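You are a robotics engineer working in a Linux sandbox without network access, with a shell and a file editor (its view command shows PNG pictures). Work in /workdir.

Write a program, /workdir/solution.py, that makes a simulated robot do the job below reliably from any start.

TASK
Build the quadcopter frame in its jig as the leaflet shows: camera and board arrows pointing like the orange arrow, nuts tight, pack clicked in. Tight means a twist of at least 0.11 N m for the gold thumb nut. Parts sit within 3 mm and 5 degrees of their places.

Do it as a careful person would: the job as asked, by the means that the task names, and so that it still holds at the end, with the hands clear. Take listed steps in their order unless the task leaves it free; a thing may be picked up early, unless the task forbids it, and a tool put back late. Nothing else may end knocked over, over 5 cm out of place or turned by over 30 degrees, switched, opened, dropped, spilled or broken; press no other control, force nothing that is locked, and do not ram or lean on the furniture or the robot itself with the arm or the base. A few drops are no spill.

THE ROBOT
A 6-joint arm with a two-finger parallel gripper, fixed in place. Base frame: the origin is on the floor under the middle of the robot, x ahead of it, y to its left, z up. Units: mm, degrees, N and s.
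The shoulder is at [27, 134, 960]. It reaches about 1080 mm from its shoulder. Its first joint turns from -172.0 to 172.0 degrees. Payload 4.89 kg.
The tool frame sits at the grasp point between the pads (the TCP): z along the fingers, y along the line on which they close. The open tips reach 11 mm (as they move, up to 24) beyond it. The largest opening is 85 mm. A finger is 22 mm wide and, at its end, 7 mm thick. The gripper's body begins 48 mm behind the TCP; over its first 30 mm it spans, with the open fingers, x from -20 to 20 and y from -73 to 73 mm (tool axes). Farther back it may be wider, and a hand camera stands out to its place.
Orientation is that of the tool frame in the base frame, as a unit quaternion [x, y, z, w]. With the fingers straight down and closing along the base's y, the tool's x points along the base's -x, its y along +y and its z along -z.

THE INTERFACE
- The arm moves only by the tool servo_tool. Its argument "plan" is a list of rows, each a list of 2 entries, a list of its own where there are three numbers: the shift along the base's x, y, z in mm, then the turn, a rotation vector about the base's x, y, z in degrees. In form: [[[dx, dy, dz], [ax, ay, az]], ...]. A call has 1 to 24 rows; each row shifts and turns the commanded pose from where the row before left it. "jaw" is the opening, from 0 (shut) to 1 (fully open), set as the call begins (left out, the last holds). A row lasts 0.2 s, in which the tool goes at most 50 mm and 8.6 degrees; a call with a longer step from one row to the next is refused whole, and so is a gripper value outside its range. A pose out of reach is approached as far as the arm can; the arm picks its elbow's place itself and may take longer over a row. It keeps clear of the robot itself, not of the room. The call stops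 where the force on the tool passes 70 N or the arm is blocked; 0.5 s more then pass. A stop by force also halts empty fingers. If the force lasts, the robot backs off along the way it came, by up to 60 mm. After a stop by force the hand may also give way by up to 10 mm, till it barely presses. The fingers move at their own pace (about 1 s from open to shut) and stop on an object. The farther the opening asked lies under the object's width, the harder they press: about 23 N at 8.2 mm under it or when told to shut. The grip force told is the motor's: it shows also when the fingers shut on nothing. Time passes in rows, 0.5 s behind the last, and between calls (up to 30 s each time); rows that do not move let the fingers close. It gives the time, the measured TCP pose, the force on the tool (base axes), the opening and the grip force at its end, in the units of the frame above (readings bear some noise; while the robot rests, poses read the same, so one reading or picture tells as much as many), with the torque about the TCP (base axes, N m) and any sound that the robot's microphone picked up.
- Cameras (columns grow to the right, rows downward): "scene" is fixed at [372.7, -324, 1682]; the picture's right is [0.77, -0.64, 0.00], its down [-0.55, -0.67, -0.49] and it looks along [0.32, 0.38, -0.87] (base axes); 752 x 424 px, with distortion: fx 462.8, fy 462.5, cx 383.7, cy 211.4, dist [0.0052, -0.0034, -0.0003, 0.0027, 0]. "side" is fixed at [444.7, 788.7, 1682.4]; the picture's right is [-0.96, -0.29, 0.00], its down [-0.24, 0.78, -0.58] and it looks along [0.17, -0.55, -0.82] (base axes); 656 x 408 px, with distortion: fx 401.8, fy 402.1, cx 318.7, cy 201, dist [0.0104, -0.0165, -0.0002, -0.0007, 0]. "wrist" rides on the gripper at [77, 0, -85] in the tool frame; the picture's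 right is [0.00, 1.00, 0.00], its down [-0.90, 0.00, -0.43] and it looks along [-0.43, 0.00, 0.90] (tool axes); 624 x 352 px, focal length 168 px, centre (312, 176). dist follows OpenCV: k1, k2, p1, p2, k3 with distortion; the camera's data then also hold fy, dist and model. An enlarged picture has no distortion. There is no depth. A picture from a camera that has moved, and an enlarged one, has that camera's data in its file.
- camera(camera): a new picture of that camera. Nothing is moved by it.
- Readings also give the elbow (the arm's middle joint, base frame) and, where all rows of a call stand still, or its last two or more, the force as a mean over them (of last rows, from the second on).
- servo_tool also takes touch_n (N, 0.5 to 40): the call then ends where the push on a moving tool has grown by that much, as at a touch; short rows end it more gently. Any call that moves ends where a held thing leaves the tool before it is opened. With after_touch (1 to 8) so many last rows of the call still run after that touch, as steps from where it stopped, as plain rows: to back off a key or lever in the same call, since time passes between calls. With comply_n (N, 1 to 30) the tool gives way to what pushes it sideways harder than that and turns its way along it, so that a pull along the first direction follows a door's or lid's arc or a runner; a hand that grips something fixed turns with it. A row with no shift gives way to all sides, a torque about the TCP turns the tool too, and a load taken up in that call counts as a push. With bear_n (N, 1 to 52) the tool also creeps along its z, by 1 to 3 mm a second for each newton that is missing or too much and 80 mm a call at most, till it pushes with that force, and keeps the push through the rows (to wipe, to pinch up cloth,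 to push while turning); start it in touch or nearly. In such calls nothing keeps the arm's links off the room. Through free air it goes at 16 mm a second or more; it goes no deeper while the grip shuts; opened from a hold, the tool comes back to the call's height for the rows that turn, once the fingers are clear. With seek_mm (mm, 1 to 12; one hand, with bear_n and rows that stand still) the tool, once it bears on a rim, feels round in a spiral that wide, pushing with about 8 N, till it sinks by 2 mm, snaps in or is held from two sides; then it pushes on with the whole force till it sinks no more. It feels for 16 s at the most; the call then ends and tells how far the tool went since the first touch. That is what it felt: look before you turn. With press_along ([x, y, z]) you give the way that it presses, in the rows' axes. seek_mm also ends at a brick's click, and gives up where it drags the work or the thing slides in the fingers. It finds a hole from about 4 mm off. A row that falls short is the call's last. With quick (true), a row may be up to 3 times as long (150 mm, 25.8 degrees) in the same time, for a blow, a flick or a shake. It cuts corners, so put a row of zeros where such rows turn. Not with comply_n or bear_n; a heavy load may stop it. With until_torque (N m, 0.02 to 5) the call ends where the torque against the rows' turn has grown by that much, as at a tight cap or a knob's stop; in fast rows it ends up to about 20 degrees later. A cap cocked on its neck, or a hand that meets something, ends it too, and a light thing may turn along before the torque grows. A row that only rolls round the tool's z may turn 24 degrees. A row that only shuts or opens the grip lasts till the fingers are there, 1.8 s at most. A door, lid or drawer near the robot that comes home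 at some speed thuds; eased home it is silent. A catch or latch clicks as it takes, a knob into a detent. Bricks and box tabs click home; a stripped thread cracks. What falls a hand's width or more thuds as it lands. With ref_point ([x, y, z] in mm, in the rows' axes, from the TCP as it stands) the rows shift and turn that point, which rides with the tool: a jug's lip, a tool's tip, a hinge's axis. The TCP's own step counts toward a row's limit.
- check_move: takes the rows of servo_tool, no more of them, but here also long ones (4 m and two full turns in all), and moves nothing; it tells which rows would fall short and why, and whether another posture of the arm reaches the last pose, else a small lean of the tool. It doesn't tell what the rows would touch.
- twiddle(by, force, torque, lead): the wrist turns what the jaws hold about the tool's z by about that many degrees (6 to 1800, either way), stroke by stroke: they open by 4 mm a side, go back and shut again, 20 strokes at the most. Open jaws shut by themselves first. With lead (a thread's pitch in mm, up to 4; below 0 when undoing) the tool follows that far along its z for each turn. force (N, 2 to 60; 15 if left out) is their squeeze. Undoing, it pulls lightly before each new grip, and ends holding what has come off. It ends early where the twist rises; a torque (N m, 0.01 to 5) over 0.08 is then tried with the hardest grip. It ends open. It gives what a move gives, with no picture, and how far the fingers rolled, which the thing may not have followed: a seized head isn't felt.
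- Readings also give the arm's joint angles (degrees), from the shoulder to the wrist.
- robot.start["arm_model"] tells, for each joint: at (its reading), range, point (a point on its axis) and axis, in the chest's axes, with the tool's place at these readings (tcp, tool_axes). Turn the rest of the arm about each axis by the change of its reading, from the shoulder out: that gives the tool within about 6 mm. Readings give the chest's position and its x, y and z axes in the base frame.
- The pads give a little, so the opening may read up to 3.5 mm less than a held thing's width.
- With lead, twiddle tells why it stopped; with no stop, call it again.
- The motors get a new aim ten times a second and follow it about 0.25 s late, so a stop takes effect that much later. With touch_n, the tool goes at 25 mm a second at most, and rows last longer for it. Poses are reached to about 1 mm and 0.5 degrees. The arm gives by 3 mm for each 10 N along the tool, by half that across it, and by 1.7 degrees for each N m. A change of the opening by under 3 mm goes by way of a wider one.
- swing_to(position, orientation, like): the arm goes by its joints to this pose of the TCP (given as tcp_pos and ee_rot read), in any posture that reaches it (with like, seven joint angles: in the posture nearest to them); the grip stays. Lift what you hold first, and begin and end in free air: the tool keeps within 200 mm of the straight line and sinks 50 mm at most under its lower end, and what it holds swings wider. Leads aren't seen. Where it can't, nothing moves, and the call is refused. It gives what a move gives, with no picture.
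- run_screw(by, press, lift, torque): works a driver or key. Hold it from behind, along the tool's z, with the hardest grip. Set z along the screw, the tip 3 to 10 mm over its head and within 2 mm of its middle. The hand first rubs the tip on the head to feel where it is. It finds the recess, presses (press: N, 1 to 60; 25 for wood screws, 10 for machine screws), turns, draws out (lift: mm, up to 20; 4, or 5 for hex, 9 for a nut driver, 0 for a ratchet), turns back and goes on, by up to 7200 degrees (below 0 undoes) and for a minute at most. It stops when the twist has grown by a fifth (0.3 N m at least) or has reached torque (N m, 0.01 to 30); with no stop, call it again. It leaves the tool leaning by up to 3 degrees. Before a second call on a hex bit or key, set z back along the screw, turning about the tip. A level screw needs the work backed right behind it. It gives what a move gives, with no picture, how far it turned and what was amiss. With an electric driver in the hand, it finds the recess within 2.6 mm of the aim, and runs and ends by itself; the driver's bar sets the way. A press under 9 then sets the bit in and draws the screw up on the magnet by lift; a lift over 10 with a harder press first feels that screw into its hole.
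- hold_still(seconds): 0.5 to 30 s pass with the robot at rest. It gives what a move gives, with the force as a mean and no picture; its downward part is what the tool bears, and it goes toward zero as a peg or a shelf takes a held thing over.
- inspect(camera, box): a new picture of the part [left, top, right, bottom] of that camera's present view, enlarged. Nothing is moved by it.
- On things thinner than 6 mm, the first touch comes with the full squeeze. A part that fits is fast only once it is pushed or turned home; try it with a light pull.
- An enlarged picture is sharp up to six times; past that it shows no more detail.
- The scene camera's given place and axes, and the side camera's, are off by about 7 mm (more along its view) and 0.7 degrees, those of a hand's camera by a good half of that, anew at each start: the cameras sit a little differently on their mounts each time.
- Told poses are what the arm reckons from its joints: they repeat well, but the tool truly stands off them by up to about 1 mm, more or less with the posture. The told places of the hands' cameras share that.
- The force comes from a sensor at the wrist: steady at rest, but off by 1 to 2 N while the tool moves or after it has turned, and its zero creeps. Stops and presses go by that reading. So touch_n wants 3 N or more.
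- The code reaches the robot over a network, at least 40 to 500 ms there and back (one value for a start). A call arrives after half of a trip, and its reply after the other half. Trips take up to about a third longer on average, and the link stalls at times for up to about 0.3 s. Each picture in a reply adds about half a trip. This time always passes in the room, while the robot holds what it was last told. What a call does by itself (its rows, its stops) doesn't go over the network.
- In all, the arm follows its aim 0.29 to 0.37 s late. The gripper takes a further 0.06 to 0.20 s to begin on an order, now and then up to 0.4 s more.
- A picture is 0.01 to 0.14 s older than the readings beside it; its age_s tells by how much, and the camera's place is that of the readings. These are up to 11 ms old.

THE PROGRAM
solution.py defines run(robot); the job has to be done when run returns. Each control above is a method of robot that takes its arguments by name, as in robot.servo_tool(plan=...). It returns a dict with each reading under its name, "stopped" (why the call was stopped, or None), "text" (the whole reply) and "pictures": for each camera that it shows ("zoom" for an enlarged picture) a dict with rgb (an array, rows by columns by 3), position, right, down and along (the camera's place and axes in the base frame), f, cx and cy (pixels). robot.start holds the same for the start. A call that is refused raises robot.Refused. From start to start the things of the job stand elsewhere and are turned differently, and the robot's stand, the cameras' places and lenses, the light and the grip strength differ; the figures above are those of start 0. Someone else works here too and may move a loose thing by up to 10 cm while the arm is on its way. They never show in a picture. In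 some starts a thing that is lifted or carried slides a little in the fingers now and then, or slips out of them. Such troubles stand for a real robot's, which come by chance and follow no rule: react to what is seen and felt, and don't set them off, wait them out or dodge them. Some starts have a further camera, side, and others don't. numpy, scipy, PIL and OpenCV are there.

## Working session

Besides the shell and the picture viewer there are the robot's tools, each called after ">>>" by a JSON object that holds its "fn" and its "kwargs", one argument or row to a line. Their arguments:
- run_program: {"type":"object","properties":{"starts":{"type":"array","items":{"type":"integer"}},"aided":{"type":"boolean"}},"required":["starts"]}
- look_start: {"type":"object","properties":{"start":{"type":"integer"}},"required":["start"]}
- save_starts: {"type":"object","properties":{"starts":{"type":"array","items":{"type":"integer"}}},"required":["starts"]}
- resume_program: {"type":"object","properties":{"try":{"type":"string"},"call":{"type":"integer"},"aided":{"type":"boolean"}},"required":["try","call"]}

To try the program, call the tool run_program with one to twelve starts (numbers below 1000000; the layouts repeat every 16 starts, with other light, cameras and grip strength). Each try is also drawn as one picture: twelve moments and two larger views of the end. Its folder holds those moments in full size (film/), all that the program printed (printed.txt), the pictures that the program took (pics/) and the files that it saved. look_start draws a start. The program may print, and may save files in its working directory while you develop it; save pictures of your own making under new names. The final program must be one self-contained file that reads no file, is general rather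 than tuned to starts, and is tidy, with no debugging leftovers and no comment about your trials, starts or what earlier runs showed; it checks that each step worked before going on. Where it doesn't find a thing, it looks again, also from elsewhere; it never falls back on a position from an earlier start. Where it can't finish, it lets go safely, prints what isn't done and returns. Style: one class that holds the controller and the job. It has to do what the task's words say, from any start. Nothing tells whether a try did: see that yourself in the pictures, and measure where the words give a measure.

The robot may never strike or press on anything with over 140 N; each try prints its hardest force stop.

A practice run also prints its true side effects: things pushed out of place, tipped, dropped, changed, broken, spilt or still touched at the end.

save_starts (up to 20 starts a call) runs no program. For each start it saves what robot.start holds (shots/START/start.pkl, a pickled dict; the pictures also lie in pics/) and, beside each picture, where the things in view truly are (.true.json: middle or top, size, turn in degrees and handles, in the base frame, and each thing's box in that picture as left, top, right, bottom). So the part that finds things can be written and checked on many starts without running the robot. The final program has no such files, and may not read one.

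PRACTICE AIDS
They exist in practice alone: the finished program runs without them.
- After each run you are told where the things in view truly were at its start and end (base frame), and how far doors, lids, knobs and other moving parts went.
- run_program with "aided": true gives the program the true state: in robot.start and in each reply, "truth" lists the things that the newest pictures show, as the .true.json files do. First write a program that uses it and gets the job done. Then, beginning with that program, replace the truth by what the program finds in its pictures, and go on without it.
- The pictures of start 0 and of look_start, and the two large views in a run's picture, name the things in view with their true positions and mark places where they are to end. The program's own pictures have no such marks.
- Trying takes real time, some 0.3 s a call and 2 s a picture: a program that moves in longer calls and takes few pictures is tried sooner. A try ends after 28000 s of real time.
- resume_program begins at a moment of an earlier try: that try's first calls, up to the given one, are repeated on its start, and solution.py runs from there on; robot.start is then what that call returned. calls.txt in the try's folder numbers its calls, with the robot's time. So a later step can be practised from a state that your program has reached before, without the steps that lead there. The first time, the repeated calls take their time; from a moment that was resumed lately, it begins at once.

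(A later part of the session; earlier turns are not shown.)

```bash
cd /workdir; wc -l dev/s*.py; cat dev/s0_head.py dev/s1_geom.py dev/s2_shape.py
```

```text
    9 dev/s0_head.py
   70 dev/s1_geom.py
  280 dev/s2_shape.py
  167 dev/s3_see.py
  156 dev/s4_find.py
  120 dev/s5_hand.py
  489 dev/s6_class.py
 1291 total
import itertools
import math
from types import SimpleNamespace

import cv2
import numpy as np
from scipy.spatial import ConvexHull
from scipy.spatial.transform import Rotation

# ---------------------------------------------------------------- geometry

X, Y, Z = np.eye(3)


def unit(v):
    v = np.asarray(v, float)
    return v / (np.linalg.norm(v, axis=-1, keepdims=True) + 1e-12)


def turn(vector):
    """Rotation matrix of a rotation vector in degrees."""
    return cv2.Rodrigues(np.radians(np.asarray(vector, float)))[0]


def turn_of(matrix):
    """Rotation vector, in degrees, of a rotation matrix or a pose."""
    return Rotation.from_matrix(matrix[:3, :3]).as_rotvec(degrees=True)


def pose(place=(0, 0, 0), rot=(0, 0, 0)):
    """4 x 4 pose from a place and a rotation (matrix or vector in degrees)."""
    T = np.eye(4)
    T[:3, :3] = rot if np.ndim(rot) == 2 else turn(rot)
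    T[:3, 3] = place
    return T


def inv(T):
    return pose(-T[:3, :3].T @ T[:3, 3], T[:3, :3].T)


def carry(T, points):
    return np.asarray(points, float) @ T[:3, :3].T + T[:3, 3]


def shifted(T, by):
    return pose(T[:3, 3] + by, T[:3, :3])


def nudged(T, step, about):
    """T shifted by step[:3] and turned by step[3:] about a point, in the outer axes."""
    R = turn(step[3:])
    return pose(about + step[:3] + R @ (T[:3, 3] - about), R @ T[:3, :3])


def angle(a, b):
    return math.degrees(math.acos(np.clip(unit(a) @ unit(b), -1, 1)))


def wrap(degrees):
    return (degrees + 180) % 360 - 180


def heading(v):
    return math.degrees(math.atan2(v[1], v[0]))


def swing(a, b):
    """The least rotation that takes direction a to direction b."""
    axis = np.cross(a, b)
    if np.linalg.norm(axis) < 1e-9:
        axis = np.cross(a, X if abs(unit(a)[0]) < .9 else Y)
    return turn(unit(axis) * angle(a, b))


def apart(A, B):
    """Distance and angle between two poses."""
    return np.linalg.norm(A[:3, 3] - B[:3, 3]), np.linalg.norm(turn_of(A @ inv(B)))

# ---------------------------------------------------------------- shapes
# A piece is (edges, solids, skin). An edge row holds a point, its tangent, the normals of the two
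# faces that meet there, its rounding radius, the length it stands for, and for the flank of a
# rod the side it is on. A solid is a convex set of planes; the skin is a cloud of surface points.

FACES = 10


def edge(a, b, n1, n2, radius=0., side=0., weight=1., step=2.):
    a, b = np.asarray(a, float), np.asarray(b, float)
    length = np.linalg.norm(b - a)
    n = max(1, int(length / step + .437))
    at = a + (np.arange(n)[:, None] + .5) / n * (b - a)
    rest = np.r_[unit(b - a), n1, n2, radius, weight * length / n, side]
    return np.c_[at, np.tile(rest, (n, 1))]


def hull(points):
    """Planes (normal, offset) of the convex hull of some points, padded to FACES rows."""
    planes = ConvexHull(points).equations
    planes = planes[np.unique(planes.round(3) + 0., axis=0, return_index=True)[1]]
    return planes[np.arange(FACES) % len(planes)]


def ring(radius, x=0., y=0., n=16):
    a = np.arange(n) * 2 * np.pi / n
    return np.c_[x + radius * np.cos(a), y + radius * np.sin(a)]


def mirrored(half):
    """Closed outline from its half with y >= 0, given from +x to -x."""
    return list(half) + [(x, -y) for x, y in half[::-1] if y]


def quartered(quarter):
    """Closed outline from its first quadrant, given from +x to +y."""
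    return mirrored(list(quarter) + [(-x, y) for x, y in quarter[::-1]])


def at_height(outline, z):
    return np.c_[np.asarray(outline, float), np.full(len(outline), float(z))]


def mark(outline, z, facing=Z, weight=1., step=2.):
    """A printed outline, or the rim of a hole, on a level face."""
    p = at_height(outline, z)
    rows = [edge(a, b, facing, facing, weight=weight, step=step) for a, b in zip(p, np.roll(p, -1, 0))]
    return np.vstack(rows), [], np.zeros((0, 3))


def slab(outline, z0, z1, cores=None, weight=1., step=2., foot=1.):
    """An upright prism; cores are convex outlines that fill it, where it isn't convex itself."""
    low, high = at_height(outline, z0), at_height(outline, z1)
    rows, skin = [], []
    for a, b, c, d in zip(low, np.roll(low, -1, 0), high, np.roll(high, -1, 0)):
        out = unit(np.cross(b - a, Z))
        rows += [edge(a, b, -Z, out, weight=weight * foot, step=step), edge(c, d, Z, out, weight=weight, step=step)]
        skin += [np.linspace(p, q, int(np.linalg.norm(b - a) / 3) + 2) for p, q in ((a, b), (c, d))]
    corner = low[:, :2].min(0)
    grid = np.mgrid[corner[0] + 2:low[:, 0].max():5, corner[1] + 2:low[:, 1].max():5].reshape(2, -1).T
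    contour = low[:, :2].astype(np.float32)
    grid = grid[[cv2.pointPolygonTest(contour, tuple(map(float, g)), False) > 0 for g in grid]]
    solids = [hull(np.r_[at_height(c, z0), at_height(c, z1)]) for c in cores or [outline]]
    return np.vstack(rows), solids, np.vstack(skin + [at_height(grid, z1)])


def block(xs, ys, zs, radius=0., weight=1., step=2., foot=1.):
    """A box with rounded edges."""
    low, high = np.sort([xs, ys, zs], axis=1).T.astype(float)
    axes, rows = np.eye(3), []
    for k, s, t in itertools.product(range(3), (-1, 1), (-1, 1)):
        i, j = (k + 1) % 3, (k + 2) % 3
        a = low + radius
        a[i] = high[i] - radius if s > 0 else a[i]
        a[j] = high[j] - radius if t > 0 else a[j]
        b = a.copy()
        b[k] = high[k] - radius
        under = (s * axes[i] + t * axes[j])[2] < 0
        rows.append(edge(a, b, s * axes[i], t * axes[j], radius, 0, weight * (foot if under else 1), step))
    lines = [np.linspace(a, b, int((b - a) / 3.5) + 2) for a, b in zip(low, high)]
    grid = np.stack(np.meshgrid(*lines), -1).reshape(-1, 3)
    skin = grid[((grid == low) | (grid == high)).any(1)]
    return np.vstack(rows), [hull(list(itertools.product(*zip(low, high))))], skin


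def rod(radius, z0, z1, x=0., y=0., ends=(1., 1.), weight=1., step=2.):
    """An upright cylinder; ends weighs its lower and upper rim."""
    rows = [edge((x, y, z0), (x, y, z1), 0 * Z, 0 * Z, radius, side, weight, step) for side in (-1, 1)]
    n = max(12, int(6.3 * radius / step))
    out = at_height(ring(1, n=n), 0)
    for z, facing, share in ((z0, -Z, ends[0]), (z1, Z, ends[1])):
        rest = np.tile([0, weight * share * 6.3 * radius / n, 0], (n, 1))
        rows.append(np.c_[radius * out + (x, y, z), np.cross(Z, out), np.tile(facing, (n, 1)), out, rest])
    core = ring(radius, x, y, 8)
    skin = [at_height(ring(radius, x, y, max(4, int(2 * radius))), z) for z in np.linspace(z0, z1, int((z1 - z0) / 3) + 2)]
    skin += [at_height(ring(r, x, y, 8), z1) for r in np.arange(radius - 4, 0, -4)]
    return np.vstack(rows), [hull(np.r_[at_height(core, z0), at_height(core, z1)])], np.vstack(skin)


def moved_solids(T, solids):
    normals = solids[..., :3] @ T[:3, :3].T
    return np.concatenate([normals, solids[..., 3:] - (normals @ T[:3, 3])[..., None]], -1)


def moved(T, piece):
    rows, solids, skin = piece
    rows = np.c_[carry(T, rows[:, :3]), (rows[:, 3:12].reshape(-1, 3) @ T[:3, :3].T).reshape(-1, 9), rows[:, 12:]]
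    return rows, [moved_solids(T, s) for s in solids], carry(T, skin)


def way(tint="dark", spots=(), leans=((0, 0, 0),), lifts=(0,)):
    """How a thing may lie: the spots that then show its tint, its turns at rest, its heights over the table."""
    return SimpleNamespace(tint=tint, spots=np.reshape(spots, (-1, 3)), leans=leans, lifts=lifts)


def shape(pieces, *ways, period=360, slack=(9, 9, 9, 12, 12, 12)):
    """A thing's model. It looks the same after a turn by period degrees."""
    rows = np.vstack([p[0] for p in pieces])
    skin = np.vstack([p[2] for p in pieces])
    middle = (skin.min(0) + skin.max(0)) / 2
    return SimpleNamespace(edges=rows[rows[:, 13] > 0], solids=np.array([s for p in pieces for s in p[1]]), skin=skin,
                           middle=middle, reach=np.linalg.norm(skin - middle, axis=1).max(),
                           ways=ways or [way()], period=period, slack=slack)


def lattice(*axes):
    return np.array(list(itertools.product(*axes)), float)


def corners(x, y):
    return [(x, y), (-x, y), (-x, -y), (x, -y)]


def oblong(x0, x1, y0, y1):
    return [(x1, y1), (x0, y1), (x0, y0), (x1, y0)]


def arrow(tail, neck, tip, shaft, head, y=0.):
    return [(a, y + b) for a, b in mirrored([(tip, 0), (neck, head), (neck, shaft), (tail, shaft)])]


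POSTS, STUDS = corners(70, 21), corners(15.25, 15.25)
FIXED = (20, 20, 1, .1, .1, 6)
PLATE = way("dark", lattice((-72, -30, 0, 30, 72), (-12, 12), (3,)),
            lattice((-28, -14, 0, 14, 28), (-19, -12, -6, 0, 6, 12, 19), (0,)), (0, 6, 17))
FLAT = [(0, 0, 0), (-15, 0, 0), (15, 0, 0), (0, -15, 0), (0, 15, 0)]
TUBES = lattice((-3, 3), (-24, -14, 14, 24), (12, 26))


def frame_plate(window):
    outline = quartered([(82, 24), (78, 28), (58, 28), (50, 24), (40, 24), (32, 28)])
    cores = [corners(82, 24), corners(32, 28), oblong(58, 78, -28, 28), oblong(-78, -58, -28, 28)]
    opening = np.array(quartered([(8, 5), (6.8, 7.8), (4, 9)]))
    return [slab(outline, 0, 3, cores, step=3)] + [mark(opening + (x, 0), 3, weight=1.5) for x in (-window, window)]


def bottom_plate():
    return shape(frame_plate(46)
                 + [rod(1.85, 3, 45, x, y, (0, 0), .7) for x, y in POSTS]
                 + [rod(1.3, 3, 35, x, y, (0, 0), .5) for x, y in STUDS]
                 + [rod(1.5, 3, 7, x, y, (0, 0), .3) for x, y in corners(24, 24)], PLATE, period=180)


def clip_plate():
    return shape(frame_plate(56)
                 + [mark(ring(2.55, x, y, 12), 3, weight=2.5) for x, y in POSTS]
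                 + [mark(corners(31, 15), 3.1, weight=.7, step=3)]
                 + [block((s * 22, s * 34), (t * 17.5, t * 20.3), (3, 11), .8, .4, 3) for s, t in corners(1, 1)]
                 + [block((s * 36.4, s * 39.4), (-12, 12), (3, 14), .8, .4, 3) for s in (-1, 1)], PLATE, period=180)


def motor_arm():
    """Its origin is where the frame's middle comes to lie, its x runs out to the motor."""
    pad = [tuple(p) for p in ring(16, 110)[:6]]
    bar, neck = [(81.6, 5.95), (44, 7.93), (16.7, 6.95), (9.7, 0)], [(98, 10.3)]
    cores = [mirrored(bar), mirrored(neck + bar[:1]), ring(16, 110, 0, 8)]
    return shape([slab(mirrored(pad + neck + bar), 0, 5, cores),
                  mark(ring(1.8, 21.57, 0, 12), 5, weight=3), mark(ring(1.8, 34, 0, 12), 5, weight=3),
                  block((67.7, 79.4), (-3.5, 3.5), (5, 6.8), 0, .6, foot=0),
                  rod(14.3, 5, 22.5, 110, 0, (.3, 1.5)), rod(5.5, 22.5, 24.5, 110, 0, (0, .5), .5),
                  rod(2.45, 25, 39, 110, 0, (0, 1), .7)],
                 way("copper", np.tile(at_height(ring(10, 110, n=8), 22), (2, 1)),
                     lattice((-24, 0, 24), (-12, -6, 0, 6, 12), (0,)), (0, 6, 15)),
                 way("dark", np.r_[lattice(range(16, 100, 10), (0,), (3,)), lattice((101, 110, 119), (-8, 0, 8), (10, 18))],
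                     [turn_of(turn((0, a, 0)) @ turn((b, 0, 0))) for a in (-12, -6, 0) for b in (-93, 93)], (0, 6)))


def clamp_plate():
    pieces = [slab(quartered([(32, 19), (29.66, 24.66), (24, 27)]), 0, 3, [quartered([(32, 19), (24, 27)])])]
    for z, facing in ((0, -Z), (3, Z)):
        pieces += [mark(ring(1.9, x, y, 12), z, facing, 2.5) for x, y in STUDS] + [mark(ring(8, n=24), z, facing)]
    return shape(pieces, way("red", lattice((-24, -10, 10, 24), (-20, -8, 8, 20), (3,)), FLAT, (0, 6, 17)), period=180)


def board(tint, *chips):
    pieces = [slab(quartered([(20, 16), (18.83, 18.83), (16, 20)]), 3.2, 4.8, [quartered([(20, 16), (16, 20)])]),
              mark(arrow(-2.8, 5.9, 16.1, 2.6, 7.1), 4.8, weight=2.5, step=1.5)]
    for x, y in STUDS:
        pieces += [rod(3.8, 0, 7.6, x, y, (.3, .6), .8), mark(ring(1.77, x, y, 12), 8, weight=1.5)]
    return shape(pieces + [block(xs, ys, (4.8, 6.1), 0, .5, foot=.5) for xs, ys in chips],
                 way(tint, lattice((-8, -4, 8, 14), (-8.5, 8.5), (4.8,)), FLAT, (0, 6, 15)))


def mount_frame():
    pieces = []
    for s in (-1, 1):
        pieces += [rod(5.1, .5, 32.9, 0, s * 21, (.6, 2), step=1.5),
                   block((-5, 5), (s * 9.8, s * 17.3), (3.6, 29.1), 1.7, .6),
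                   mark(ring(2.37, 0, s * 21, 12), 33, weight=3), mark(ring(2.37, 0, s * 21, 12), 0, -Z, 3)]
    return pieces


def camera_mount():
    lens = pose((0, 0, 16.6), (0, 90, 0))
    return shape(mount_frame() + [block((-9, 9), (-9.75, 9.75), (7, 25.5), 1.2),
                                  moved(lens, rod(5.4, 9, 16, ends=(0, 0))),
                                  moved(lens, rod(6.9, 16, 21.7, ends=(.5, .5)))],
                 way("orange", TUBES, FLAT + [(0, a, 0) for a in (-90, -35, 45, 70)], (0, 6)))


def aerial_mount():
    whip = pose((0, 0, 10.5), (0, -60, 0))
    return shape(mount_frame() + [block((-5, 5), (-9.7, 9.7), (4.2, 21.4), 1.2, .7),
                                  moved(whip, rod(2.05, 5, 52, ends=(0, 0))),
                                  moved(whip, rod(7.8, 54.8, 63.5, ends=(.5, .5))),
                                  moved(whip, rod(5.3, 52, 66, ends=(.3, .3), weight=.3))],
                 way("blue", TUBES, lattice((-12, 0, 12), (-45, -33, -20, 0), (0,)), (0, 6)))


def thumb_nut():
    return shape([rod(8, .5, 10.5, step=1.2), mark(ring(2.15, n=12), 11, weight=2), mark(ring(2.15, n=12), 0, -Z, 2)],
                 way("yellow", np.tile(at_height(ring(5, n=6), 8), (4, 1)), lattice((0, 30, 90), (0,), (0,)), (0, 6, 15)))


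def pack():
    label = oblong(-30, 30, 4, 26)
    return shape([block((-36, 36), (-17, 17), (0, 30), 2.5)]
                 + [moved(pose(rot=(90, 0, 0)), mark(label, s * 17.1, s * Z, .7)) for s in (-1, 1)],
                 way("yellow", lattice(range(-30, 31, 12), (-10, 0, 10), (29,)), FLAT, (0, 6)), period=180)


def jig():
    """Its origin lies on the middle of its plate, its x runs along the orange arrow."""
    pieces = [block((-107.8, 107.8), (-99.8, 99.8), (-6, 0), 1.8, .4, 5, 0),
              mark(arrow(-27, 0, 27, 6.8, 18.9, -74), 0, weight=1.5, step=3)]
    pieces += [mark(ring(4.05, x, y, 12), .3, weight=1.5) for x, y in corners(100, 92)]
    pieces += [rod(11.95, 0, 12.4, x, y, (.3, 1.5), step=3) for x, y in corners(77.78, 77.78)]
    pieces += [block((s * 62, s * 78), (t * 28.7, t * 35), (0, 14.8), 1.2, .7, 3, .3) for s, t in corners(1, 1)]
    for s in (-1, 1):
        pieces += [block((s * 50, s * 81.8), (-18, 18), (0, 9.7), 1.2, .7, 3, .3),
                   block((s * 82.8, s * 89.9), (-18, 18), (0, 14.8), 1.2, .7, 3, .3)]
    return shape(pieces, way("orange", lattice(range(-20, 20, 6), (-74,), (0,))), slack=(20, 20, 10, .1, .1, 6))


def tray(x, y, rests):
    """A flat tray with some rests on it, each given by its middle, its half sizes and its height."""
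    return shape([slab(corners(x, y), -6, 0, step=6, foot=0)]
                 + [slab(oblong(a - da, a + da, b - db, b + db), 0, h, step=3, foot=0) for a, b, da, db, h in rests],
                 slack=FIXED)


def leaflet():
    sheet = pose((0, 0, 3), (60, 0, 0))
    return shape([moved(sheet, slab(oblong(-210, 210, 0, 297), -2, 0, step=8, foot=0)),
                  slab(oblong(-210, 210, 0, 160), 0, 3, step=40, weight=0)], slack=FIXED)


def all_shapes():
    return {"jig": jig(), "leaflet": leaflet(),
            "arm tray": tray(130, 98, [(x, y, dx, dy, 10) for x in (-96, -32, 32, 96)
                                       for y, dx, dy in ((40, 12, 9), (-30, 11, 4))]),
            "plate tray": tray(201, 39, [(x, 0, 5, 20, 12) for x in (-150.5, -55.5, 55.5, 150.5)]),
            "board tray": tray(140, 112, [(x, y, 1.5, 1.5, 9) for x in (-110, 15) for y in (4, -38)]
                               + [(-13, -15, 2, 6, 20)]),
            "bottom": bottom_plate(), "arm": motor_arm(), "clamp": clamp_plate(),
            "blue": board("navy", ((-15.5, -8.5), (-6, 6))),
            "green": board("green", ((-16, -6), (-5, 5)), ((-2, 2), (10, 14))),
            "purple": board("purple", ((-15.5, -6.5), (-8, 8)), ((-2.5, 6.5), (-14, -10))),
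            "camera": camera_mount(), "aerial": aerial_mount(), "clip": clip_plate(), "nut": thumb_nut(), "pack": pack()}
```

```bash
cd /workdir; cat dev/s3_see.py dev/s4_find.py
```

```text
# ---------------------------------------------------------------- fitting shapes to pictures

def make_view(rgb, camera, f, cx, cy, blockers=None):
    """A picture with the pose of its camera and the solids that stand before it."""
    return SimpleNamespace(rgb=rgb, camera=camera, f=f, c=np.array([cx, cy], float), slopes={}, tints={},
                           size=np.array(rgb.shape[1::-1]), blockers=blockers, fresh=np.ones(rgb.shape[:2], np.float32))


def project(view, points):
    p = (points - view.camera[:3, 3]) @ view.camera[:3, :3]
    return view.c + view.f * p[..., :2] / np.maximum(p[..., 2:], 1.)


def rays(view, pixels):
    p = (np.asarray(pixels, float) - view.c) / view.f
    return unit(np.concatenate([p, np.ones(p.shape[:-1] + (1,))], -1) @ view.camera[:3, :3].T)


def on_level(view, pixels, z):
    """Where the rays through some pixels meet the height z."""
    d = rays(view, pixels)
    return view.camera[:3, 3] + d * (z - view.camera[2, 3]) / np.minimum(d[..., 2:], -1e-3)


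def slopes(view, level):
    """Colour gradients of a picture, on a scale that evens out light and dark; level 2 halves it, and so on."""
    if level not in view.slopes:
        image = np.log(view.rgb.astype(np.float32) + 30)
        if level > 1:
            image = cv2.resize(image, None, fx=1 / level, fy=1 / level, interpolation=cv2.INTER_AREA)
        image = cv2.GaussianBlur(image, (0, 0), .8 if level == 1 else .6)
        view.slopes[level] = [cv2.Sobel(image, cv2.CV_32F, k, 1 - k, scale=1 / 8) for k in (1, 0)]
    return view.slopes[level]


def hidden(points, eye, solids, skin=.25):
    """Which points have one of the solids, less its outermost skin, between them and the eye."""
    result = np.zeros(len(points), bool)
    if solids is None or not len(solids) or not len(points):
        return result
    planes = solids.reshape(-1, 4).astype(np.float32)
    at_eye = (planes[:, :3] @ eye + planes[:, 3] + skin).astype(np.float32)[:, None]
    at_point = planes[:, :3] @ points.T.astype(np.float32) + planes[:, 3:] + np.float32(skin)
    cross = at_point / (at_point - at_eye + np.float32(1e-9))
    size = (len(solids), FACES, len(points))
    enter = np.where(at_point > 0, np.where(at_eye > 0, np.float32(2), cross), np.float32(0)).reshape(size).max(1)
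    leave = np.where((at_point <= 0) & (at_eye > 0), cross, np.float32(1)).reshape(size).min(1)
    return (enter < leave).any(0)


def contour(rows, eye):
    """The point of each edge that shows as a line from the eye, and how much that line counts."""
    at, tangent, n1, n2, radius, weight, side = (rows[:, :3], rows[:, 3:6], rows[:, 6:9], rows[:, 9:12],
                                                 rows[:, 12], rows[:, 13], rows[:, 14])
    sight = unit(eye - at)
    front1, front2 = (n1 * sight).sum(1) > .02, (n2 * sight).sum(1) > .02
    across = np.cross(tangent, sight)
    foreshortened = np.linalg.norm(across, axis=1)
    across = unit(across)
    outward = np.where(side != 0, side, np.sign((across * (n1 + n2)).sum(1)))
    crease = front1 & front2
    offset = np.where(crease[:, None], unit(n1 + n2), across * outward[:, None])
    weight = weight * foreshortened * (front1 | front2 | (side != 0)) * np.where(crease & (radius > .3), .3, 1)
    return at + radius[:, None] * offset, weight


def outline_in(view, form, T, others=None, every=1):
    """The edge points of a shape at pose T that a view can show: rows, points, pixels, normals, weights."""
    rows = np.arange(0, len(form.edges), every)
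    eye = view.camera[:3, 3]
    own_eye = carry(inv(T), eye)
    own, weight = contour(form.edges[rows], own_eye)
    points = carry(T, own)
    pixels = project(view, points)
    keep = (weight > 0) & (pixels > 3).all(1) & (pixels < view.size - 3).all(1)
    keep[keep] = ~hidden(own[keep], own_eye, form.solids)
    for solids in (view.blockers, others):
        keep[keep] = ~hidden(points[keep], eye, solids, -.3 if solids is view.blockers else .4)
    rows, points, pixels = rows[keep], points[keep], pixels[keep]
    along = unit(project(view, points + .1 * form.edges[rows, 3:6] @ T[:3, :3].T) - pixels)
    return rows, points, pixels, np.c_[-along[:, 1], along[:, 0]], weight[keep] * every


def edge_evidence(view, pixels, normals, level, reach):
    """Up to four image edges that cross each normal: their offsets in pixels and their strengths, 0 to 1."""
    steps = np.arange(-reach - 1, reach + 2, dtype=np.float32)
    where = (pixels[:, None] / level - .5 + steps[:, None] * normals[:, None]).astype(np.float32)
    gx, gy = (cv2.remap(g, where, None, cv2.INTER_LINEAR) for g in slopes(view, level))
    nx, ny = (normals[:, k, None, None].astype(np.float32) for k in (0, 1))
    across, along = ((gx * nx + gy * ny) ** 2).sum(2), ((gy * nx - gx * ny) ** 2).sum(2)
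    size = np.sqrt(across)
    before, here, after = size[:, :-2], size[:, 1:-1], size[:, 2:]
    strength = (across / (across + 4 * along + .028 ** 2))[:, 1:-1] * ((here >= before) & (here > after))
    strength *= cv2.remap(view.fresh, (where[:, 1:-1] + .5) * level - .5, None, cv2.INTER_NEAREST)
    offset = steps[1:-1] + np.clip(.5 * (after - before) / (2 * here - before - after + 1e-9), -.5, .5)
    best = np.argsort(-strength * (1 + .1 * np.minimum(here, 1)), axis=1)[:, :4]
    return np.take_along_axis(offset, best, 1) * level, np.take_along_axis(strength, best, 1)


def pull(view, points, normals):
    """How far each point's image goes along its normal, in pixels, per mm that the point moves."""
    R = view.camera[:3, :3]
    p = (points - view.camera[:3, 3]) @ R
    return np.c_[normals, -(normals * p[:, :2]).sum(1) / p[:, 2]] @ R.T * (view.f / p[:, 2:])


def measure(view, form, T, span, others=None, every=1):
    """Edge candidates within span mm of a shape's outline, in mm, and how a move of the shape shifts that outline."""
    centre = carry(T, form.middle)
    depth = (centre - view.camera[:3, 3]) @ view.camera[:3, 2]
    if depth < 20:
        return None
    rows, points, pixels, normals, weight = outline_in(view, form, T, others, every)
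    if len(rows) < 6:
        return None
    scale = view.f / depth
    level = 1 if span * scale < 11 else 2 if span * scale < 24 else 4
    offset, strength = edge_evidence(view, pixels, normals, level, max(3, int(span * scale / level)))
    g = pull(view, points, normals) / scale
    return SimpleNamespace(offset=offset / scale, strength=strength, weight=weight, grain=np.full(len(rows), level / scale),
                           J=np.c_[g, np.radians(np.cross(points - centre, g))], rows=rows, points=points)


def joined(items):
    return SimpleNamespace(**{k: np.concatenate([getattr(m, k) for m in items]) for k in vars(items[0])})


def matches(m, shift, blur):
    """For each outline point, once shifted: the offset of its likeliest image edge and that edge's merit."""
    merit = m.strength * np.exp(-.5 * (m.offset - shift[:, None]) ** 2 / (blur ** 2 + (.8 * m.grain[:, None]) ** 2))
    pick = np.arange(len(shift)), merit.argmax(1)
    return m.offset[pick], merit[pick]


def settle(m, J, blurs, stiffness, rest):
    """Robust least squares for the step that lays the outline on image edges, with a spring towards rest."""
    step = np.zeros(J.shape[1])
    for blur in blurs:
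        offset, merit = matches(m, J @ step, blur)
        w = m.weight * merit / (blur ** 2 + (.8 * m.grain) ** 2) / 20
        H = J.T @ (J * w[:, None]) + stiffness
        step = np.linalg.solve(H, J.T @ (w * offset) + stiffness @ rest)
    return step, H


def fit(form, T, views, span=4., slack=(10, 10, 10, 15, 15, 15), others=None, finest=.6, axes=np.eye(3)):
    """Refine the pose of a shape. slack tells how well it is known along and about the axes (mm, degrees)."""
    first, both = T, np.kron(np.eye(2), axes)
    stiffness = both @ np.diag(1 / np.square(slack, dtype=float)) @ both.T
    while True:
        last = span <= finest
        found = [measure(v, form, T, max(span, .6), others, 2 if span > 2 else 1) for v in views]
        found = [m for m in found if m]
        if not found:
            return SimpleNamespace(T=T, score=0., seen=0., doubt=99.)
        m, centre = joined(found), carry(T, form.middle)
        rest = np.r_[carry(first, form.middle) - centre, turn_of(first @ inv(T))]
        step, H = settle(m, m.J, span * np.array([.5, .5, .4, .33, .27, .22]) * (.5 if last else 1), stiffness, rest)
        T = nudged(T, step, centre)
        if last:
            merit = matches(m, m.J @ step, .15)[1]
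            lengthwise = abs(form.edges[m.rows, 3]) > .8
            shares = [(merit[k] @ m.weight[k] + .3) / (m.weight[k].sum() + 1) for k in (lengthwise, ~lengthwise)]
            return SimpleNamespace(T=T, score=float(np.sqrt(np.prod(shares))), seen=float(m.weight.sum()),
                                   doubt=float(np.sqrt(np.trace(np.linalg.inv(H)[:3, :3]))))
        span *= .6

# ---------------------------------------------------------------- finding things anywhere
# Pictures are swept through a grid of cells over the table. Each cell gathers how well the views
# show an edge of each direction, and each colour, there; a shape is then slid over that grid.

CELL, BINS, LAYERS = 3., 8, 24

# Hue and its tolerance in degrees, and the least saturation.
COLOURS = {"red": (4, 14, .45), "orange": (22, 11, .45), "yellow": (45, 12, .3), "green": (150, 40, .25),
           "blue": (218, 16, .55), "navy": (226, 20, .3), "purple": (272, 22, .3)}
TINTS = list(COLOURS) + ["dark", "copper"]


def tints(rgb):
    """How much each pixel is of each tint, 0 to 1."""
    hue, saturation, value = cv2.split(cv2.cvtColor(rgb.astype(np.float32) + 1, cv2.COLOR_RGB2HSV))
    maps = [np.clip(1.5 - abs(wrap(hue - h)) / dh, 0, 1) * np.clip((saturation - s) / .1 + .5, 0, 1)
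            for h, dh, s in COLOURS.values()]
    dark = np.clip((.8 - value / np.percentile(value[::4, ::4], 60)) / .2, 0, 1) * np.clip((.55 - saturation) / .1, 0, 1)
    copper = np.clip(1.5 - abs(wrap(hue - 20)) / 18, 0, 1) * np.clip((saturation - .25) / .15, 0, 1)
    return maps + [cv2.dilate(m.astype(np.float32), np.ones((n, n))) for m, n in ((dark, 3), (copper, 5))]


def edge_maps(rgb, fresh):
    """How clearly an edge of each direction runs near each pixel, less what mere texture would give."""
    image = cv2.GaussianBlur(np.log(rgb.astype(np.float32) + 30), (0, 0), .7)
    gx, gy = (cv2.Sobel(image, cv2.CV_32F, k, 1 - k, scale=1 / 8) for k in (1, 0))
    xx, xy, yy = (cv2.GaussianBlur((a * b).sum(2), (0, 0), .7) for a, b in ((gx, gx), (gx, gy), (gy, gy)))
    power = xx + yy + .025 ** 2
    near = cv2.getStructuringElement(cv2.MORPH_ELLIPSE, (5, 5))
    maps = [cv2.dilate(np.maximum(((xx - yy) * math.cos(a) + 2 * xy * math.sin(a)) / power, 0) ** 3 * fresh, near)
            for a in np.arange(BINS) * 2 * math.pi / BINS]
    texture = .5 * sum(maps) / BINS
    return [np.maximum(m - texture, 0) for m in maps]


def sweep(views, low, high, floor):
    """The grid of evidence between two corners: layers of height, channels, rows, columns."""
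    low, high = np.asarray(low[:2], float), np.asarray(high[:2], float)
    size = tuple(int(n) for n in (high - low) / CELL + 1)
    total = np.zeros((LAYERS, size[1], size[0], BINS + len(TINTS) + 1), np.float32)
    for view in views:
        eye = view.camera[:3, 3]
        ground = on_level(view, np.array(corners(.5, .5)) * view.size + view.size / 2, floor)[:, :2]
        a, b = np.maximum(ground.min(0), low - 60), np.minimum(ground.max(0), high + 60)
        if (b - a < 20).any():
            continue
        xs, ys = np.meshgrid(np.arange(a[0], b[0]), np.arange(a[1], b[1]))
        pixels = project(view, np.dstack([xs, ys, 0 * xs + floor])).astype(np.float32)
        blur = max(.3, .4 * view.f / (eye[2] - floor))
        flat = cv2.remap(cv2.GaussianBlur(view.rgb, (0, 0), blur), pixels - .5, None, cv2.INTER_LINEAR,
                         borderMode=cv2.BORDER_REFLECT)
        inside = ((pixels > 3) & (pixels < view.size - 3)).all(2).astype(np.float32)
        fresh = cv2.remap(view.fresh, pixels - .5, None, cv2.INTER_NEAREST)
        maps = edge_maps(flat, fresh) + [m * fresh for m in tints(flat)] + [1]
        stack = np.dstack([cv2.blur(m * inside, (3, 3)) for m in maps])
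        for layer in range(LAYERS):
            k = (eye[2] - floor) / (eye[2] - floor - layer * CELL)
            to_flat = np.c_[np.eye(2) * k * CELL, eye[:2] + k * (low - eye[:2]) - a]
            total[layer] += cv2.warpAffine(stack, to_flat, size, flags=cv2.INTER_NEAREST | cv2.WARP_INVERSE_MAP)
    grid = [(255 * t[..., :-1] / (t[..., -1:] + .1)).astype(np.uint16).transpose(2, 0, 1) for t in total]
    return SimpleNamespace(cells=np.array(grid), corner=np.r_[low, floor])


def stencil(form, R, count=56):
    """Some edge points of a shape that is turned by R and seen from above, and their tangents."""
    T = pose(-R @ form.middle, R)
    T[2, 3] = -(form.skin @ R[2]).min()
    above = make_view(np.zeros((2000, 2000, 0)), pose((0, -300 * (form.reach > 250), 1500), (180, 0, 0)), 1500, 1000, 1000)
    rows, points, _, _, weight = outline_in(above, form, T)
    weight = weight * (points[:, 2] < (LAYERS - 1) * CELL)
    pick = np.searchsorted(weight.cumsum(), (np.arange(count) + .5) / count * weight.sum())
    return T, points[pick], form.edges[rows[pick], 3:6] @ R.T


def slide(grid, form, how, count):
    """The likeliest poses of a shape in a grid, among the ways in which it may lie."""
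    layers, channels, height, width = grid.cells.shape
    margin = int(form.reach / CELL + 2) * (width + 1)
    used = grid.cells[:, list(range(BINS)) + [BINS + TINTS.index(how.tint)]]
    flat = np.pad(used.reshape(layers, BINS + 1, -1), ((0, 0), (0, 0), (margin, margin)))
    best, which, poses = np.zeros(height * width, np.uint16), np.zeros(height * width, np.int32), []
    for lean in how.leans:
        T, points, tangents = stencil(form, turn(lean))
        points = np.r_[points, carry(T, how.spots)]
        for yaw in np.linspace(0, form.period, int(form.period * form.reach / 320) + 4, endpoint=False):
            R = turn(yaw * Z)
            t = tangents @ R.T
            bins = np.round((np.arctan2(t[:, 1], t[:, 0]) / math.pi + .5) * BINS).astype(int) % BINS
            channel = list(bins) + [BINS] * len(how.spots)
            for lift in how.lifts:
                cell = np.round((points @ R.T + lift * Z) / CELL).astype(int)
                score = np.zeros_like(best)
                for c, z, at in zip(channel, cell[:, 2].clip(0, layers - 1), margin + cell[:, 1] * width + cell[:, 0]):
                    score += flat[z, c, at:at + len(score)]
                np.putmask(which, score > best, len(poses))
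                np.maximum(best, score, out=best)
                poses.append(pose(lift * Z, R) @ T)
    best, found = best.reshape(height, width).astype(float), []
    for _ in range(count):
        y, x = np.unravel_index(best.argmax(), best.shape)
        found.append(shifted(poses[which[y * width + x]], grid.corner + (x * CELL, y * CELL, 0)))
        for r, share in ((2, 0), (int(form.reach * .6 / CELL) + 2, .93)):
            best[max(y - r, 0):y + r + 1, max(x - r, 0):x + r + 1] *= share
    return found


def tinted(form, how, T, views):
    """How well a shape at pose T stands out by its tint, 0 to 1: its spots show it and its surroundings don't."""
    inner, outer = [], []
    for view in views:
        if how.tint not in view.tints:
            view.tints.update(zip(TINTS, ((255 * m).astype(np.uint8) for m in tints(view.rgb))))
        skin = project(view, carry(T, form.skin))
        rim = cv2.convexHull(skin.astype(np.float32))[:, 0]
        scale = view.f / np.linalg.norm(carry(T, form.middle) - view.camera[:3, 3])
        halo = np.vstack([rim + unit(rim - skin.mean(0)) * out * scale for out in (6, 14)])
        for pixels, samples in ((project(view, carry(T, how.spots)), inner), (halo, outer)):
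            x, y = pixels[((pixels > 0) & (pixels < view.size)).all(1)].astype(int).T
            samples += list(view.tints[how.tint][y, x] / 255)
    if not inner or not outer:
        return 1.
    return min(1, np.mean(inner) / .5) * min(1, 1.25 - 1.25 * np.mean(outer) * (how.tint not in ("navy", "dark")))


def claim(views, form, T, whole=False):
    """Mark the outline of a known thing in some views, or the whole of it, so that it counts less for others."""
    for view in views:
        if whole:
            cv2.fillConvexPoly(view.fresh, cv2.convexHull(project(view, carry(T, form.skin)).astype(np.int32)), .2)
            continue
        _, _, pixels, normals, _ = outline_in(view, form, T)
        along = normals[:, ::-1] * (4, -4)
        cv2.polylines(view.fresh, np.stack([pixels - along, pixels + along], 1).astype(np.int32), False, .2, 4)


def nearest_views(views, form, T, count=4):
    """The views that hold most of a shape."""
    def worth(view):
        pixels = project(view, carry(T, form.skin[::7]))
        share = ((pixels > 0) & (pixels < view.size)).all(1).mean()
        return share * view.f / np.linalg.norm(carry(T, form.middle) - view.camera[:3, 3])
    return [v for v in sorted(views, key=worth, reverse=True)[:count] if worth(v) > 0]


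def search(grid, form, views, tries, others=None):
    """Fits of a shape at its likeliest places in a grid, the best first, each with its merit."""
    fits = []
    for how, T in [(how, T) for how in form.ways for T in slide(grid, form, how, tries)]:
        near = nearest_views(views, form, T)
        found = fit(form, T, near, 6, form.slack, others, 1.5)
        if found.score > .25:
            found = max(found, fit(form, found.T, near, 4, form.slack, others, 1.5), key=lambda f: f.score)
        found.merit = found.score * tinted(form, how, found.T, near) * min(1, found.seen / form.reach / 4)
        fits.append(found)
    return sorted(fits, key=lambda f: -f.merit)
```

```bash
cd /workdir; cat dev/s5_hand.py
```

```text
# ---------------------------------------------------------------- the arm and its hand

DOWN = np.diag([-1., 1., -1.])
OPEN = 85.2
MOUNT = pose((77, 0, -85), turn((0, -25.44, 0)) @ turn((0, 0, 90)))
SHOULDER = np.array([60., 0., 960.])
STILL = [[0., 0., 0.], [0., 0., 0.]]


def tip(width):
    """How far the finger tips reach past the TCP at an opening."""
    return 24 - 13 * ((width - 10) / 75) ** 2


def lean_of(T):
    return angle(T[:3, 2], -Z)


def backed(T, by):
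    return shifted(T, -by * T[:3, 2])


def posture(T):
    """The arm's first and last joint angles for a tool pose, whether it reaches it, and points along its wrist."""
    axis = T[:3, 2]
    wrist = T[:3, 3] - 242 * axis
    out = wrist - SHOULDER
    first = heading(out) - math.degrees(math.asin(133 / max(math.hypot(*out[:2]), 134)))
    side = turn(first * Z) @ Y
    link = unit(np.cross(axis, side))
    last = math.degrees(math.atan2(-np.cross(link, T[:3, 0]) @ axis, -link @ T[:3, 0]))
    knee = wrist - 100 * link
    stretch = np.linalg.norm(knee - 133 * side - SHOULDER)
    return SimpleNamespace(first=first, last=last, stretch=stretch,
                           within=250 < stretch < 806 and abs(last) < 167 and abs(axis @ side) < .87,
                           joints=np.array([wrist + 70 * axis, wrist, wrist - 45 * axis, knee, knee - 120 * side]))


def between(A, B, step, turn_step=8.):
    """Tool poses from A to B, A left out. The hand spins the way round that its last joint allows."""
    leans, spins = [], []
    for T in (A, B):
        lean, arm = swing(-Z, T[:3, 2]), posture(T)
        leans.append(turn_of(lean))
        spins.append(arm.first - arm.last + wrap(heading(-lean.T @ T[:3, 0]) - arm.first + arm.last))
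    sweep_angle = abs(spins[1] - spins[0]) + np.linalg.norm(leans[1] - leans[0])
    n = max(1, math.ceil(max(apart(A, B)[0] / step, sweep_angle / turn_step) - 1e-6))
    ways = zip(*(np.linspace(*ends, n + 1)[1:] for ends in ((A[:3, 3], B[:3, 3]), leans, spins)))
    return [pose(place, turn(lean) @ turn(spin * Z) @ DOWN) for place, lean, spin in ways]


def hand_boxes(shut, opened):
    """What the hand sweeps as it comes in and shuts: rows of x from, x to, |y| from, |y| to, front z, margin."""
    end, inner, outer = tip(shut), shut / 2 + 1.5, opened / 2
    return np.array([[-10, 10, inner, outer + 7, end, 1], [-7.5, 7.5, inner, outer + 14, end - 4, 1.5],
                     [-19, 19, inner - 2, outer + 31, end - 33, 3], [-20, 20, 0, 73, -46, 4],
                     [-42, 42, 0, 45, -85, 5], [-58, -35, 0, 20, -76, 5], [40, 97, 0, 18, -64, 5]])


def room(T, boxes, points, floor):
    """How far the hand at pose T may advance along its z before it meets the floor or one of the points."""
    if T[2, 2] > -.3:
        return -99.
    lowest = np.minimum(boxes[:, 0] * T[2, 0], boxes[:, 1] * T[2, 0]) - boxes[:, 3] * abs(T[2, 1]) + boxes[:, 4] * T[2, 2]
    free = (T[2, 3] + lowest.min() - floor) / -T[2, 2]
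    x, y, z = ((points - T[:3, 3]) @ T[:3, :3]).T
    near = (abs(x) < 105) & (abs(y) < 80) & (z > -250)
    x, y, z = x[near], abs(y[near]), z[near]
    for x0, x1, y0, y1, front, margin in boxes:
        under = (x > x0 - margin) & (x < x1 + margin) & (y >= y0) & (y < y1 + margin)
        free = min(free, z[under].min(initial=999) - front)
    high = points[points[:, 2] > floor + 90]
    if np.linalg.norm(high[:, None] - posture(T).joints, axis=2).min(initial=999) < 72:
        return -99.
    return free


def hand_solids(width):
    """The parts of the hand that stand in the wrist camera's view, in the tool frame."""
    end, half = tip(width), width / 2
    spans = [((-21, 21), (-75, 75), (-120, -46))]
    for s in (-1, 1):
        spans += [((-11, 11), (s * half, s * (half + 7)), (end - 38, end + .5)),
                  ((-8, 8), (s * (half + 7), s * (half + 14)), (end - 38, end - 4)),
                  ((-20, 20), (0, s * (half + 33)), (-50, end - 35))]
    return np.array([hull(lattice(*span)) for span in spans])


def grips(spots, across, width, depths, pitches, cost=0., fitting=True):
    """Tool poses, in a part's frame, that hold it across an axis with the finger tips level with a spot.

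    depths are the least and the wished reach of the tips past that spot; only a fitting grip builds the part in.
    """
    found = []
    for spot, axis, side, pitch in itertools.product(spots, across, (1, -1), sorted({*pitches, *(-p for p in pitches)})):
        y = side * (turn(axis * Z) @ X)
        z = turn(pitch * y) @ -Z
        found.append(SimpleNamespace(T=pose(spot - z * tip(width), np.c_[np.cross(y, z), y, z]), width=width, pitch=abs(pitch),
                                     least=depths[0], depth=depths[1], fitting=fitting and abs(pitch) <= 30,
                                     cost=cost + np.linalg.norm(np.subtract(spot, spots[0])[:1]) / 25))
    return found


def all_grips():
    steep, round_about = (0, 15, 30, 45, 60, 75, 90), range(0, 180, 15)
    plate = (grips([(x, 0, 1.5) for x in (0, -10, 10, -20, 20)], [90], 56, (.3, 5), (0, 12, 24))
             + grips([(x, 0, 1.5) for x in (-68, 68)], [90], 56, (.3, 5), (0, 15), 2, False))
    flat_board = grips([(0, 0, 4)], [0, 90], 40, (1, 3.5), (0, 12, 24))
    mount = (grips([(0, 0, 21)], [90], 52.2, (-2, 8), steep)
             + grips([(0, y, 23) for y in (-23, 23)], [0], 10.2, (0, 10), steep[:4], 2, False))
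    nut = grips([(0, 0, 5.5)], round_about, 16, (-1.5, 4.3), steep)
    for grip in nut:
        grip.fitting = grip.pitch == 0
    return {"bottom": plate, "clip": plate, "blue": flat_board, "green": flat_board, "purple": flat_board,
            "camera": mount, "aerial": mount, "nut": nut,
            "clamp": grips([(0, 0, 1.5)], [90], 54, (.3, 4), (0, 12, 24)) + grips([(0, 0, 1.5)], [0], 64, (.3, 4), (0, 12), .3),
            "arm": grips([(x, 0, 2.5) for x in (44, 37, 52, 60)], [90], 15.6, (.3, 2.5), (0, 12, 24))
            + grips([(110, 0, 15)], range(0, 180, 30), 28.6, (-1, 6), steep, 1, False),
            "pack": grips([(0, 0, 18)], [90], 34, (0, 9), steep) + grips([(0, 0, 18)], [0], 72, (0, 9), steep, 1, False)}
```

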